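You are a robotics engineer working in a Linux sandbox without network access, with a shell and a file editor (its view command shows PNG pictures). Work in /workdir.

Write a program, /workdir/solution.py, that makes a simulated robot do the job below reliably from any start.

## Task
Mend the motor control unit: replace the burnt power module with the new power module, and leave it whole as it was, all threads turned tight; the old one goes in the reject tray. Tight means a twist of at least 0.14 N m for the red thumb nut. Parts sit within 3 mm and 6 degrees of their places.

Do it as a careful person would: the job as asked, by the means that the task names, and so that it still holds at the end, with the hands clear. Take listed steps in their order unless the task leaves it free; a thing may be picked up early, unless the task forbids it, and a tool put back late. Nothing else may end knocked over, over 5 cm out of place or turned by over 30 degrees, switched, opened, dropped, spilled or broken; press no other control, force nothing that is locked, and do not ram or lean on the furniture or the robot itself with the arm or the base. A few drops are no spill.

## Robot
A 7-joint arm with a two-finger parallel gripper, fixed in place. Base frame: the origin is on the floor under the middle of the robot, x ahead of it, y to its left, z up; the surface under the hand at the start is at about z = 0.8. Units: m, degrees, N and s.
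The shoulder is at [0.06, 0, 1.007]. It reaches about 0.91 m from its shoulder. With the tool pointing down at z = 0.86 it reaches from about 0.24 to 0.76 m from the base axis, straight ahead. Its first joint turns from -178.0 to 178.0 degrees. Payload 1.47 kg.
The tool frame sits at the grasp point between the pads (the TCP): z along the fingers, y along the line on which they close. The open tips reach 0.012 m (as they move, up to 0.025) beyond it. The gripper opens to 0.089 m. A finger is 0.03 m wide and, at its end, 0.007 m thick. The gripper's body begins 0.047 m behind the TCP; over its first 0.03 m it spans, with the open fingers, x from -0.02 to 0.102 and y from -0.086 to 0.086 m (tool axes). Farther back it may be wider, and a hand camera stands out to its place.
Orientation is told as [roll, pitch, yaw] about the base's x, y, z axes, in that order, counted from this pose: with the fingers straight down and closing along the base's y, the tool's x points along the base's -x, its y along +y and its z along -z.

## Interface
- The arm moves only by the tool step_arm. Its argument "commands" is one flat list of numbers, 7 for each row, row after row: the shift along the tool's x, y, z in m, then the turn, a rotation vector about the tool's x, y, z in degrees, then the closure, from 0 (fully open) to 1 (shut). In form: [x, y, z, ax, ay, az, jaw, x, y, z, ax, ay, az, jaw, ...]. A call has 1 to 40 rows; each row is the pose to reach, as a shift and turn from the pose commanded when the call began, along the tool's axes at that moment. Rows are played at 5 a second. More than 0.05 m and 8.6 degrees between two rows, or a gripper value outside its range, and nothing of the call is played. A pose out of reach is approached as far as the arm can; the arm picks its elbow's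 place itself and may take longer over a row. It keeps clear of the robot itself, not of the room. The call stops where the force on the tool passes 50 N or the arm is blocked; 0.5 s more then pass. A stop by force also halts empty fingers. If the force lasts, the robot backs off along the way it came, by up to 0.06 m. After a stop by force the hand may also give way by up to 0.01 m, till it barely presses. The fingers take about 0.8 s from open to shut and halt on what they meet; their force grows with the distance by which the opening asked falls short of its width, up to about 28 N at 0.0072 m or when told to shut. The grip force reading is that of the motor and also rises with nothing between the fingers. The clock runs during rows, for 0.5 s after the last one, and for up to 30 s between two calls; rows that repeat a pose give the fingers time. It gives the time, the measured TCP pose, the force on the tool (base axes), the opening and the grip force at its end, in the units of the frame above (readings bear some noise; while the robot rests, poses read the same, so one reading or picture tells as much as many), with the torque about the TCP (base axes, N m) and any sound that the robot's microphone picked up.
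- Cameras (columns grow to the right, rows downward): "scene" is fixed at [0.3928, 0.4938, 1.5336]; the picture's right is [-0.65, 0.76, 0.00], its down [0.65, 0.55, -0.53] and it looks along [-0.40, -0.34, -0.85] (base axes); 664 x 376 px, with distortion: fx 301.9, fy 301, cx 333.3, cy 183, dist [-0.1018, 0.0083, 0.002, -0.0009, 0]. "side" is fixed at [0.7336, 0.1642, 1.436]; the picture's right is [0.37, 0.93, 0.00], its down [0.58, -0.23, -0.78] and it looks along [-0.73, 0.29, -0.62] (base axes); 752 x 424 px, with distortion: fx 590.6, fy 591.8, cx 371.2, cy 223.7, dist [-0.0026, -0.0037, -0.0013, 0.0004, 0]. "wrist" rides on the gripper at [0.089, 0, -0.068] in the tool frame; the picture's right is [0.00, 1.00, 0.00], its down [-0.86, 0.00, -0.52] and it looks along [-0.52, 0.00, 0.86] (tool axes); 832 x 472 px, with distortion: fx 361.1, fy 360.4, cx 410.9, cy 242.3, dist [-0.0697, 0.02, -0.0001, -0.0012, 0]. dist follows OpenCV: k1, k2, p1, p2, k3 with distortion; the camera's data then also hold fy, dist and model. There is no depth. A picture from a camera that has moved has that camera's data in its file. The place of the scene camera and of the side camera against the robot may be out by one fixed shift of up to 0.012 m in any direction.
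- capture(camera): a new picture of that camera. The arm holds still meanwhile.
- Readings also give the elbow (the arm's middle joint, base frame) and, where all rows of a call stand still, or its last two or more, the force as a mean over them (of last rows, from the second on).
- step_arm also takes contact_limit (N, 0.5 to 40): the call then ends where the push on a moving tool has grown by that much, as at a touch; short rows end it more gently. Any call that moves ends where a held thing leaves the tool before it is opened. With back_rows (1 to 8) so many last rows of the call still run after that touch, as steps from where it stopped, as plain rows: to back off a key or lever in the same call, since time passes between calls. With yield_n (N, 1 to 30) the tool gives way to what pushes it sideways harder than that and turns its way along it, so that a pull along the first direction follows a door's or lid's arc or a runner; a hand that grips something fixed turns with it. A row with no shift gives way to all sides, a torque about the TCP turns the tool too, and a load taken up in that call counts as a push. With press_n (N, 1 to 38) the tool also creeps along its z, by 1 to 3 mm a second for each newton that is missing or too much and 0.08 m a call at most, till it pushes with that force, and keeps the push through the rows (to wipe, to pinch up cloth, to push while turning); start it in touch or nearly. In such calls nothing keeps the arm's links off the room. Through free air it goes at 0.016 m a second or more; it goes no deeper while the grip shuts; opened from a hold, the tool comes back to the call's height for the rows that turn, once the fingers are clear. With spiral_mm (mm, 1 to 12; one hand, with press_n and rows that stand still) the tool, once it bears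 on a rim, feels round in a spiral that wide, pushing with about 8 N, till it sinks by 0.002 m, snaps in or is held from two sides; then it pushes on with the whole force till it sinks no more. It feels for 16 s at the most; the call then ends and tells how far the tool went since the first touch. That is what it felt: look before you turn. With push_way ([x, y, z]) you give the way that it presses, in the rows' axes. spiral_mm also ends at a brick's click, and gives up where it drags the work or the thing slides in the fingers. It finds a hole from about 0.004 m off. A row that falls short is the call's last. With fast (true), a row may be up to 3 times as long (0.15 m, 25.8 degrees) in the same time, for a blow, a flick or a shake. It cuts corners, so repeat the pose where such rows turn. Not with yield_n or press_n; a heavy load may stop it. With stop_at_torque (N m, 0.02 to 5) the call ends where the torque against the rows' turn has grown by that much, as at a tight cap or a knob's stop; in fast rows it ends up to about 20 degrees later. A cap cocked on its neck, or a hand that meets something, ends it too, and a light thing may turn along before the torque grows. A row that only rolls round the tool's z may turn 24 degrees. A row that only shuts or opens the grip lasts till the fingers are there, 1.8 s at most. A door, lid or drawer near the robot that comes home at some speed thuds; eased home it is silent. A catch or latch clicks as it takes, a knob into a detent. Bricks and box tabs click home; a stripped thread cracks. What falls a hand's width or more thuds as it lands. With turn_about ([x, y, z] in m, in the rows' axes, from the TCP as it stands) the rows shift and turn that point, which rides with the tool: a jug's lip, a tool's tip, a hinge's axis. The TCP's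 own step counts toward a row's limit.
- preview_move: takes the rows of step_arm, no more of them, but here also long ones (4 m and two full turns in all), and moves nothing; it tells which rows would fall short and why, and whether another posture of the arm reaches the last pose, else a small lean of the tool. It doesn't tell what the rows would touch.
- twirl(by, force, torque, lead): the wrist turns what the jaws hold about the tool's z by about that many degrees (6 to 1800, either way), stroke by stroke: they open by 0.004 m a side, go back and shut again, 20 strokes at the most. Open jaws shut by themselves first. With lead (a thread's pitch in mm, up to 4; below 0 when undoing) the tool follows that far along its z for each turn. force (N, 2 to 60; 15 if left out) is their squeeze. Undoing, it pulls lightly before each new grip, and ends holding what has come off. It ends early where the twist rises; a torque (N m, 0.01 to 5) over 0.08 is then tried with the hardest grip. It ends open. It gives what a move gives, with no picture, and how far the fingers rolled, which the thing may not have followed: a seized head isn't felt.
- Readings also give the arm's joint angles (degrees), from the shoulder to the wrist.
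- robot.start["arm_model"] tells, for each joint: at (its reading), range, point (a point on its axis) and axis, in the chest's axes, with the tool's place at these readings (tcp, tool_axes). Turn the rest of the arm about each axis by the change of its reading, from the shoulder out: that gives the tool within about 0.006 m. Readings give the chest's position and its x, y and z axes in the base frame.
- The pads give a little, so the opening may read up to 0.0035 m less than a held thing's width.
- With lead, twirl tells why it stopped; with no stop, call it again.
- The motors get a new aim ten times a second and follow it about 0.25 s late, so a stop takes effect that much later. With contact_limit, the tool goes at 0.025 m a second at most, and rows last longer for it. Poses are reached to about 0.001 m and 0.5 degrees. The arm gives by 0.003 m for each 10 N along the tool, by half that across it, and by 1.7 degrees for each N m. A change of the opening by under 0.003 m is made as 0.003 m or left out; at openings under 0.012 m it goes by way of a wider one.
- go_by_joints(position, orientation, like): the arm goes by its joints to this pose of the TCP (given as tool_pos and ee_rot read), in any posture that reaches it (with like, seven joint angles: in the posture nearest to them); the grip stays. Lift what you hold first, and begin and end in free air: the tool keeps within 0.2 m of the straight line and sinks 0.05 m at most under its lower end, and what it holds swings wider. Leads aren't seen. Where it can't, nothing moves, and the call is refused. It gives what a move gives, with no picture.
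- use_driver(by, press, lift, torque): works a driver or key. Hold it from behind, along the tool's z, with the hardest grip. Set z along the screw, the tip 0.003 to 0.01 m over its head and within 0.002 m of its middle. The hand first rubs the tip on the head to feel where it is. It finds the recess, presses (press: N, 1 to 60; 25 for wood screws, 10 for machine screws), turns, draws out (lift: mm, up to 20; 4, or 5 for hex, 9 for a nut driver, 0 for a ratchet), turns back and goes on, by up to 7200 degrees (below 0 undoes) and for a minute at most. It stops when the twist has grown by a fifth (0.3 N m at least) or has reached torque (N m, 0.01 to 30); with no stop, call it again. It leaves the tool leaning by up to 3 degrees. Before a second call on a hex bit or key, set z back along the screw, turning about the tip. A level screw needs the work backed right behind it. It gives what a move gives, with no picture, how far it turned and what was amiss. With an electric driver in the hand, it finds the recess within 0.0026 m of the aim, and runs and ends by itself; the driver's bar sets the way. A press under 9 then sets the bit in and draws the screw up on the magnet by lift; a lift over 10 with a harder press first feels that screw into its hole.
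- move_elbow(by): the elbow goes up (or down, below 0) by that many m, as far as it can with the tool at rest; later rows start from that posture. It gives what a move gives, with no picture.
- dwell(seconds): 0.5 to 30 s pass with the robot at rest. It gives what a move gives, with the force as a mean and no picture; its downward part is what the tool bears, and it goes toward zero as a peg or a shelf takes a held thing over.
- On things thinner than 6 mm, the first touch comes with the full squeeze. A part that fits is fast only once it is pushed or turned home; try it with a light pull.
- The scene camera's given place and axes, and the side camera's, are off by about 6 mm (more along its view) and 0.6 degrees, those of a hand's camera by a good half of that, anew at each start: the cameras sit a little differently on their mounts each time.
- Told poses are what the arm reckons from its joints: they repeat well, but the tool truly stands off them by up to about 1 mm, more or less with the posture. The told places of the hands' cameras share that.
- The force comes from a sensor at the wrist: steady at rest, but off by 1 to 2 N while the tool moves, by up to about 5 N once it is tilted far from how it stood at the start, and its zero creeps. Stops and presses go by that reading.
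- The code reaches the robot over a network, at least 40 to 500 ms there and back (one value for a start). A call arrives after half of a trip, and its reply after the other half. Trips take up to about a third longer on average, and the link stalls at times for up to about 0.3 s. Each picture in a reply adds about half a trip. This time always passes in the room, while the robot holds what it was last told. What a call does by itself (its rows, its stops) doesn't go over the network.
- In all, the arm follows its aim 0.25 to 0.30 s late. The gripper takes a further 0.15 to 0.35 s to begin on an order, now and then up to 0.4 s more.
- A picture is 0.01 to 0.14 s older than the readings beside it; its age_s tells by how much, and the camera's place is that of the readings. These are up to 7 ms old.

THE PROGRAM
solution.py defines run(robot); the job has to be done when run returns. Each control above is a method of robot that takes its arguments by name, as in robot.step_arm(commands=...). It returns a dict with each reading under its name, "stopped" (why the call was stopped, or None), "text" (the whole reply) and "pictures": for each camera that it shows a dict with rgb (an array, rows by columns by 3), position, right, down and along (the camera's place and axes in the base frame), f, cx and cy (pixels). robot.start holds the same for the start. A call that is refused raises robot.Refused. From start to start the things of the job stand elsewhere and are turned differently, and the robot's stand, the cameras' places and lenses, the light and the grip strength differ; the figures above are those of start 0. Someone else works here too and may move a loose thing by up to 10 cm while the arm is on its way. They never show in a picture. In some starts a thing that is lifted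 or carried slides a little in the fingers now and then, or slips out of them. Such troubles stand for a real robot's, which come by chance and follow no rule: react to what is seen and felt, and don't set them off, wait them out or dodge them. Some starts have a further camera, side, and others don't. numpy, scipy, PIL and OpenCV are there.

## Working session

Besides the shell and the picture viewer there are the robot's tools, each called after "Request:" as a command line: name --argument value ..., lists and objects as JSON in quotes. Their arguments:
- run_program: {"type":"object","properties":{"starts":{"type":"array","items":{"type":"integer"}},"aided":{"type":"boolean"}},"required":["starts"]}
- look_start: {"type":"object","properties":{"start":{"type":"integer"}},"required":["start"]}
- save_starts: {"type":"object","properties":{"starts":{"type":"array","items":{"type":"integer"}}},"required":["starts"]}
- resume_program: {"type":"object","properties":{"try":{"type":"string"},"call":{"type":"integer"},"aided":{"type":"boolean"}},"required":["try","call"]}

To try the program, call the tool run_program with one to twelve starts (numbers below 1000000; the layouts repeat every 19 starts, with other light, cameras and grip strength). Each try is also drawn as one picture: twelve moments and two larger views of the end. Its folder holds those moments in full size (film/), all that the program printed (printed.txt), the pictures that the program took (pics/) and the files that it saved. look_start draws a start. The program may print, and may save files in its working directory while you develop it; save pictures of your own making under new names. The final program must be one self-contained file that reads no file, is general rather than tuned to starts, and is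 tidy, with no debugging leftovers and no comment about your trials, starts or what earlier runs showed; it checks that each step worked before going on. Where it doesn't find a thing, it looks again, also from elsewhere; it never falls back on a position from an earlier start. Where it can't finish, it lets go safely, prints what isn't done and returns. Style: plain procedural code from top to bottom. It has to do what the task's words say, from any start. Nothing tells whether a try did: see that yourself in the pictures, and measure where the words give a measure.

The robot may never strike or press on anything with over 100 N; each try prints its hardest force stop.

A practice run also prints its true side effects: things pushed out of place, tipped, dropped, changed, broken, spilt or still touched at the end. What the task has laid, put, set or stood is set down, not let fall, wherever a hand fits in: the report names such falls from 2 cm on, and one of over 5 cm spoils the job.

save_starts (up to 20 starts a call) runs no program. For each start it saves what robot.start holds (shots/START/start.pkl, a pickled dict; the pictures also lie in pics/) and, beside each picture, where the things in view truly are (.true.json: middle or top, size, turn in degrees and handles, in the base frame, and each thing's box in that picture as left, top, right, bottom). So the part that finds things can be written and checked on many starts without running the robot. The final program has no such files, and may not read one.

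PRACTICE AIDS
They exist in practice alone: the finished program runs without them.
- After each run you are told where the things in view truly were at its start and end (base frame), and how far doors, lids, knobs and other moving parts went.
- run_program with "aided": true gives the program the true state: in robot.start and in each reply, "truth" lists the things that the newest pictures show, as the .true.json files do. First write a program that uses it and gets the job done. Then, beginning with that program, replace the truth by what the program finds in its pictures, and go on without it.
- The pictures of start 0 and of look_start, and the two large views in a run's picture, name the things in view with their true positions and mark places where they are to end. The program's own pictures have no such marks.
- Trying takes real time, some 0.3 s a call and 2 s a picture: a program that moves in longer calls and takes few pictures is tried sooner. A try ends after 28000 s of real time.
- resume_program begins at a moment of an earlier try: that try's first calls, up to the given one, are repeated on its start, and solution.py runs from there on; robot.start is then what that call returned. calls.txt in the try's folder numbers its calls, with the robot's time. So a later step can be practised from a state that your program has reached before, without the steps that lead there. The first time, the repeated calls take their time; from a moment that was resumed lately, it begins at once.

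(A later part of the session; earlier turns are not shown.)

View /workdir/v/b.jpg

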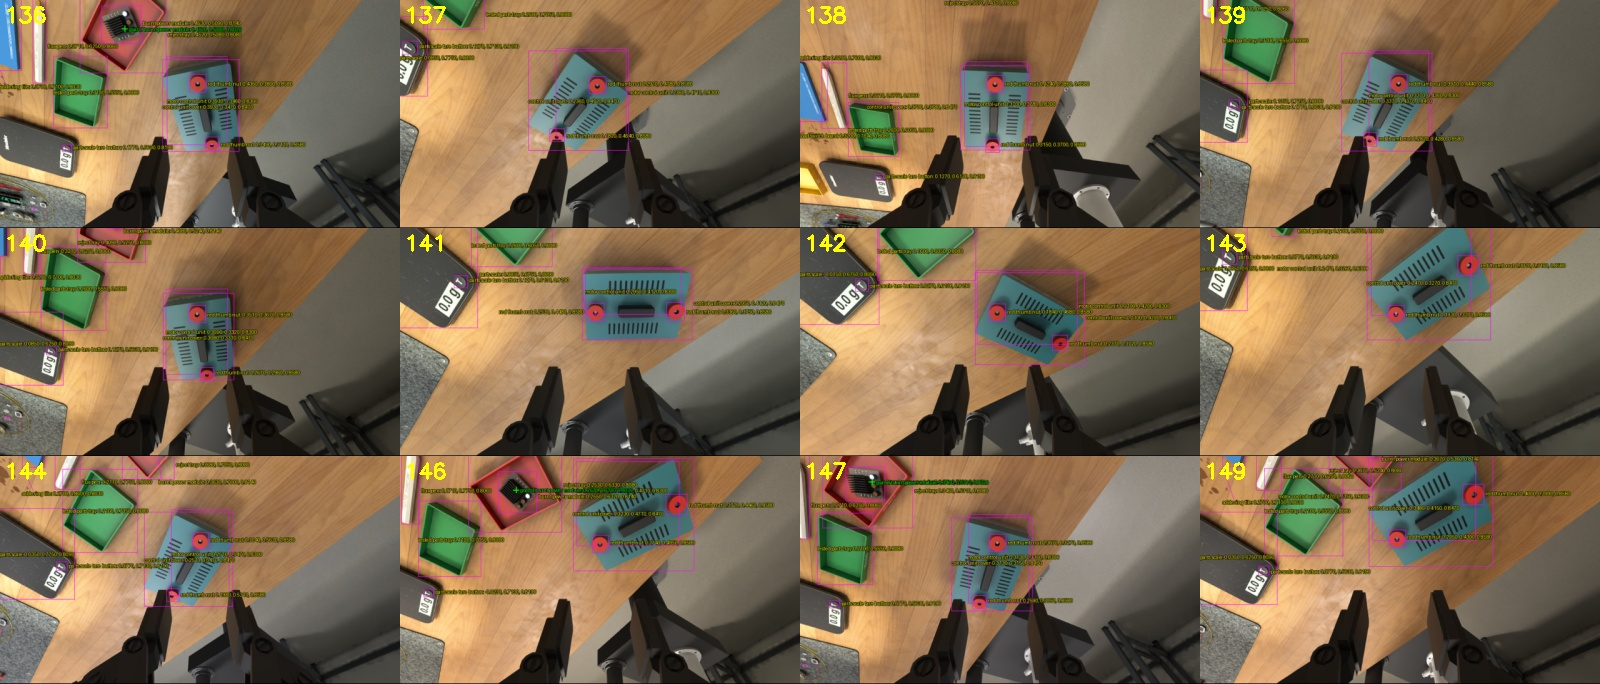

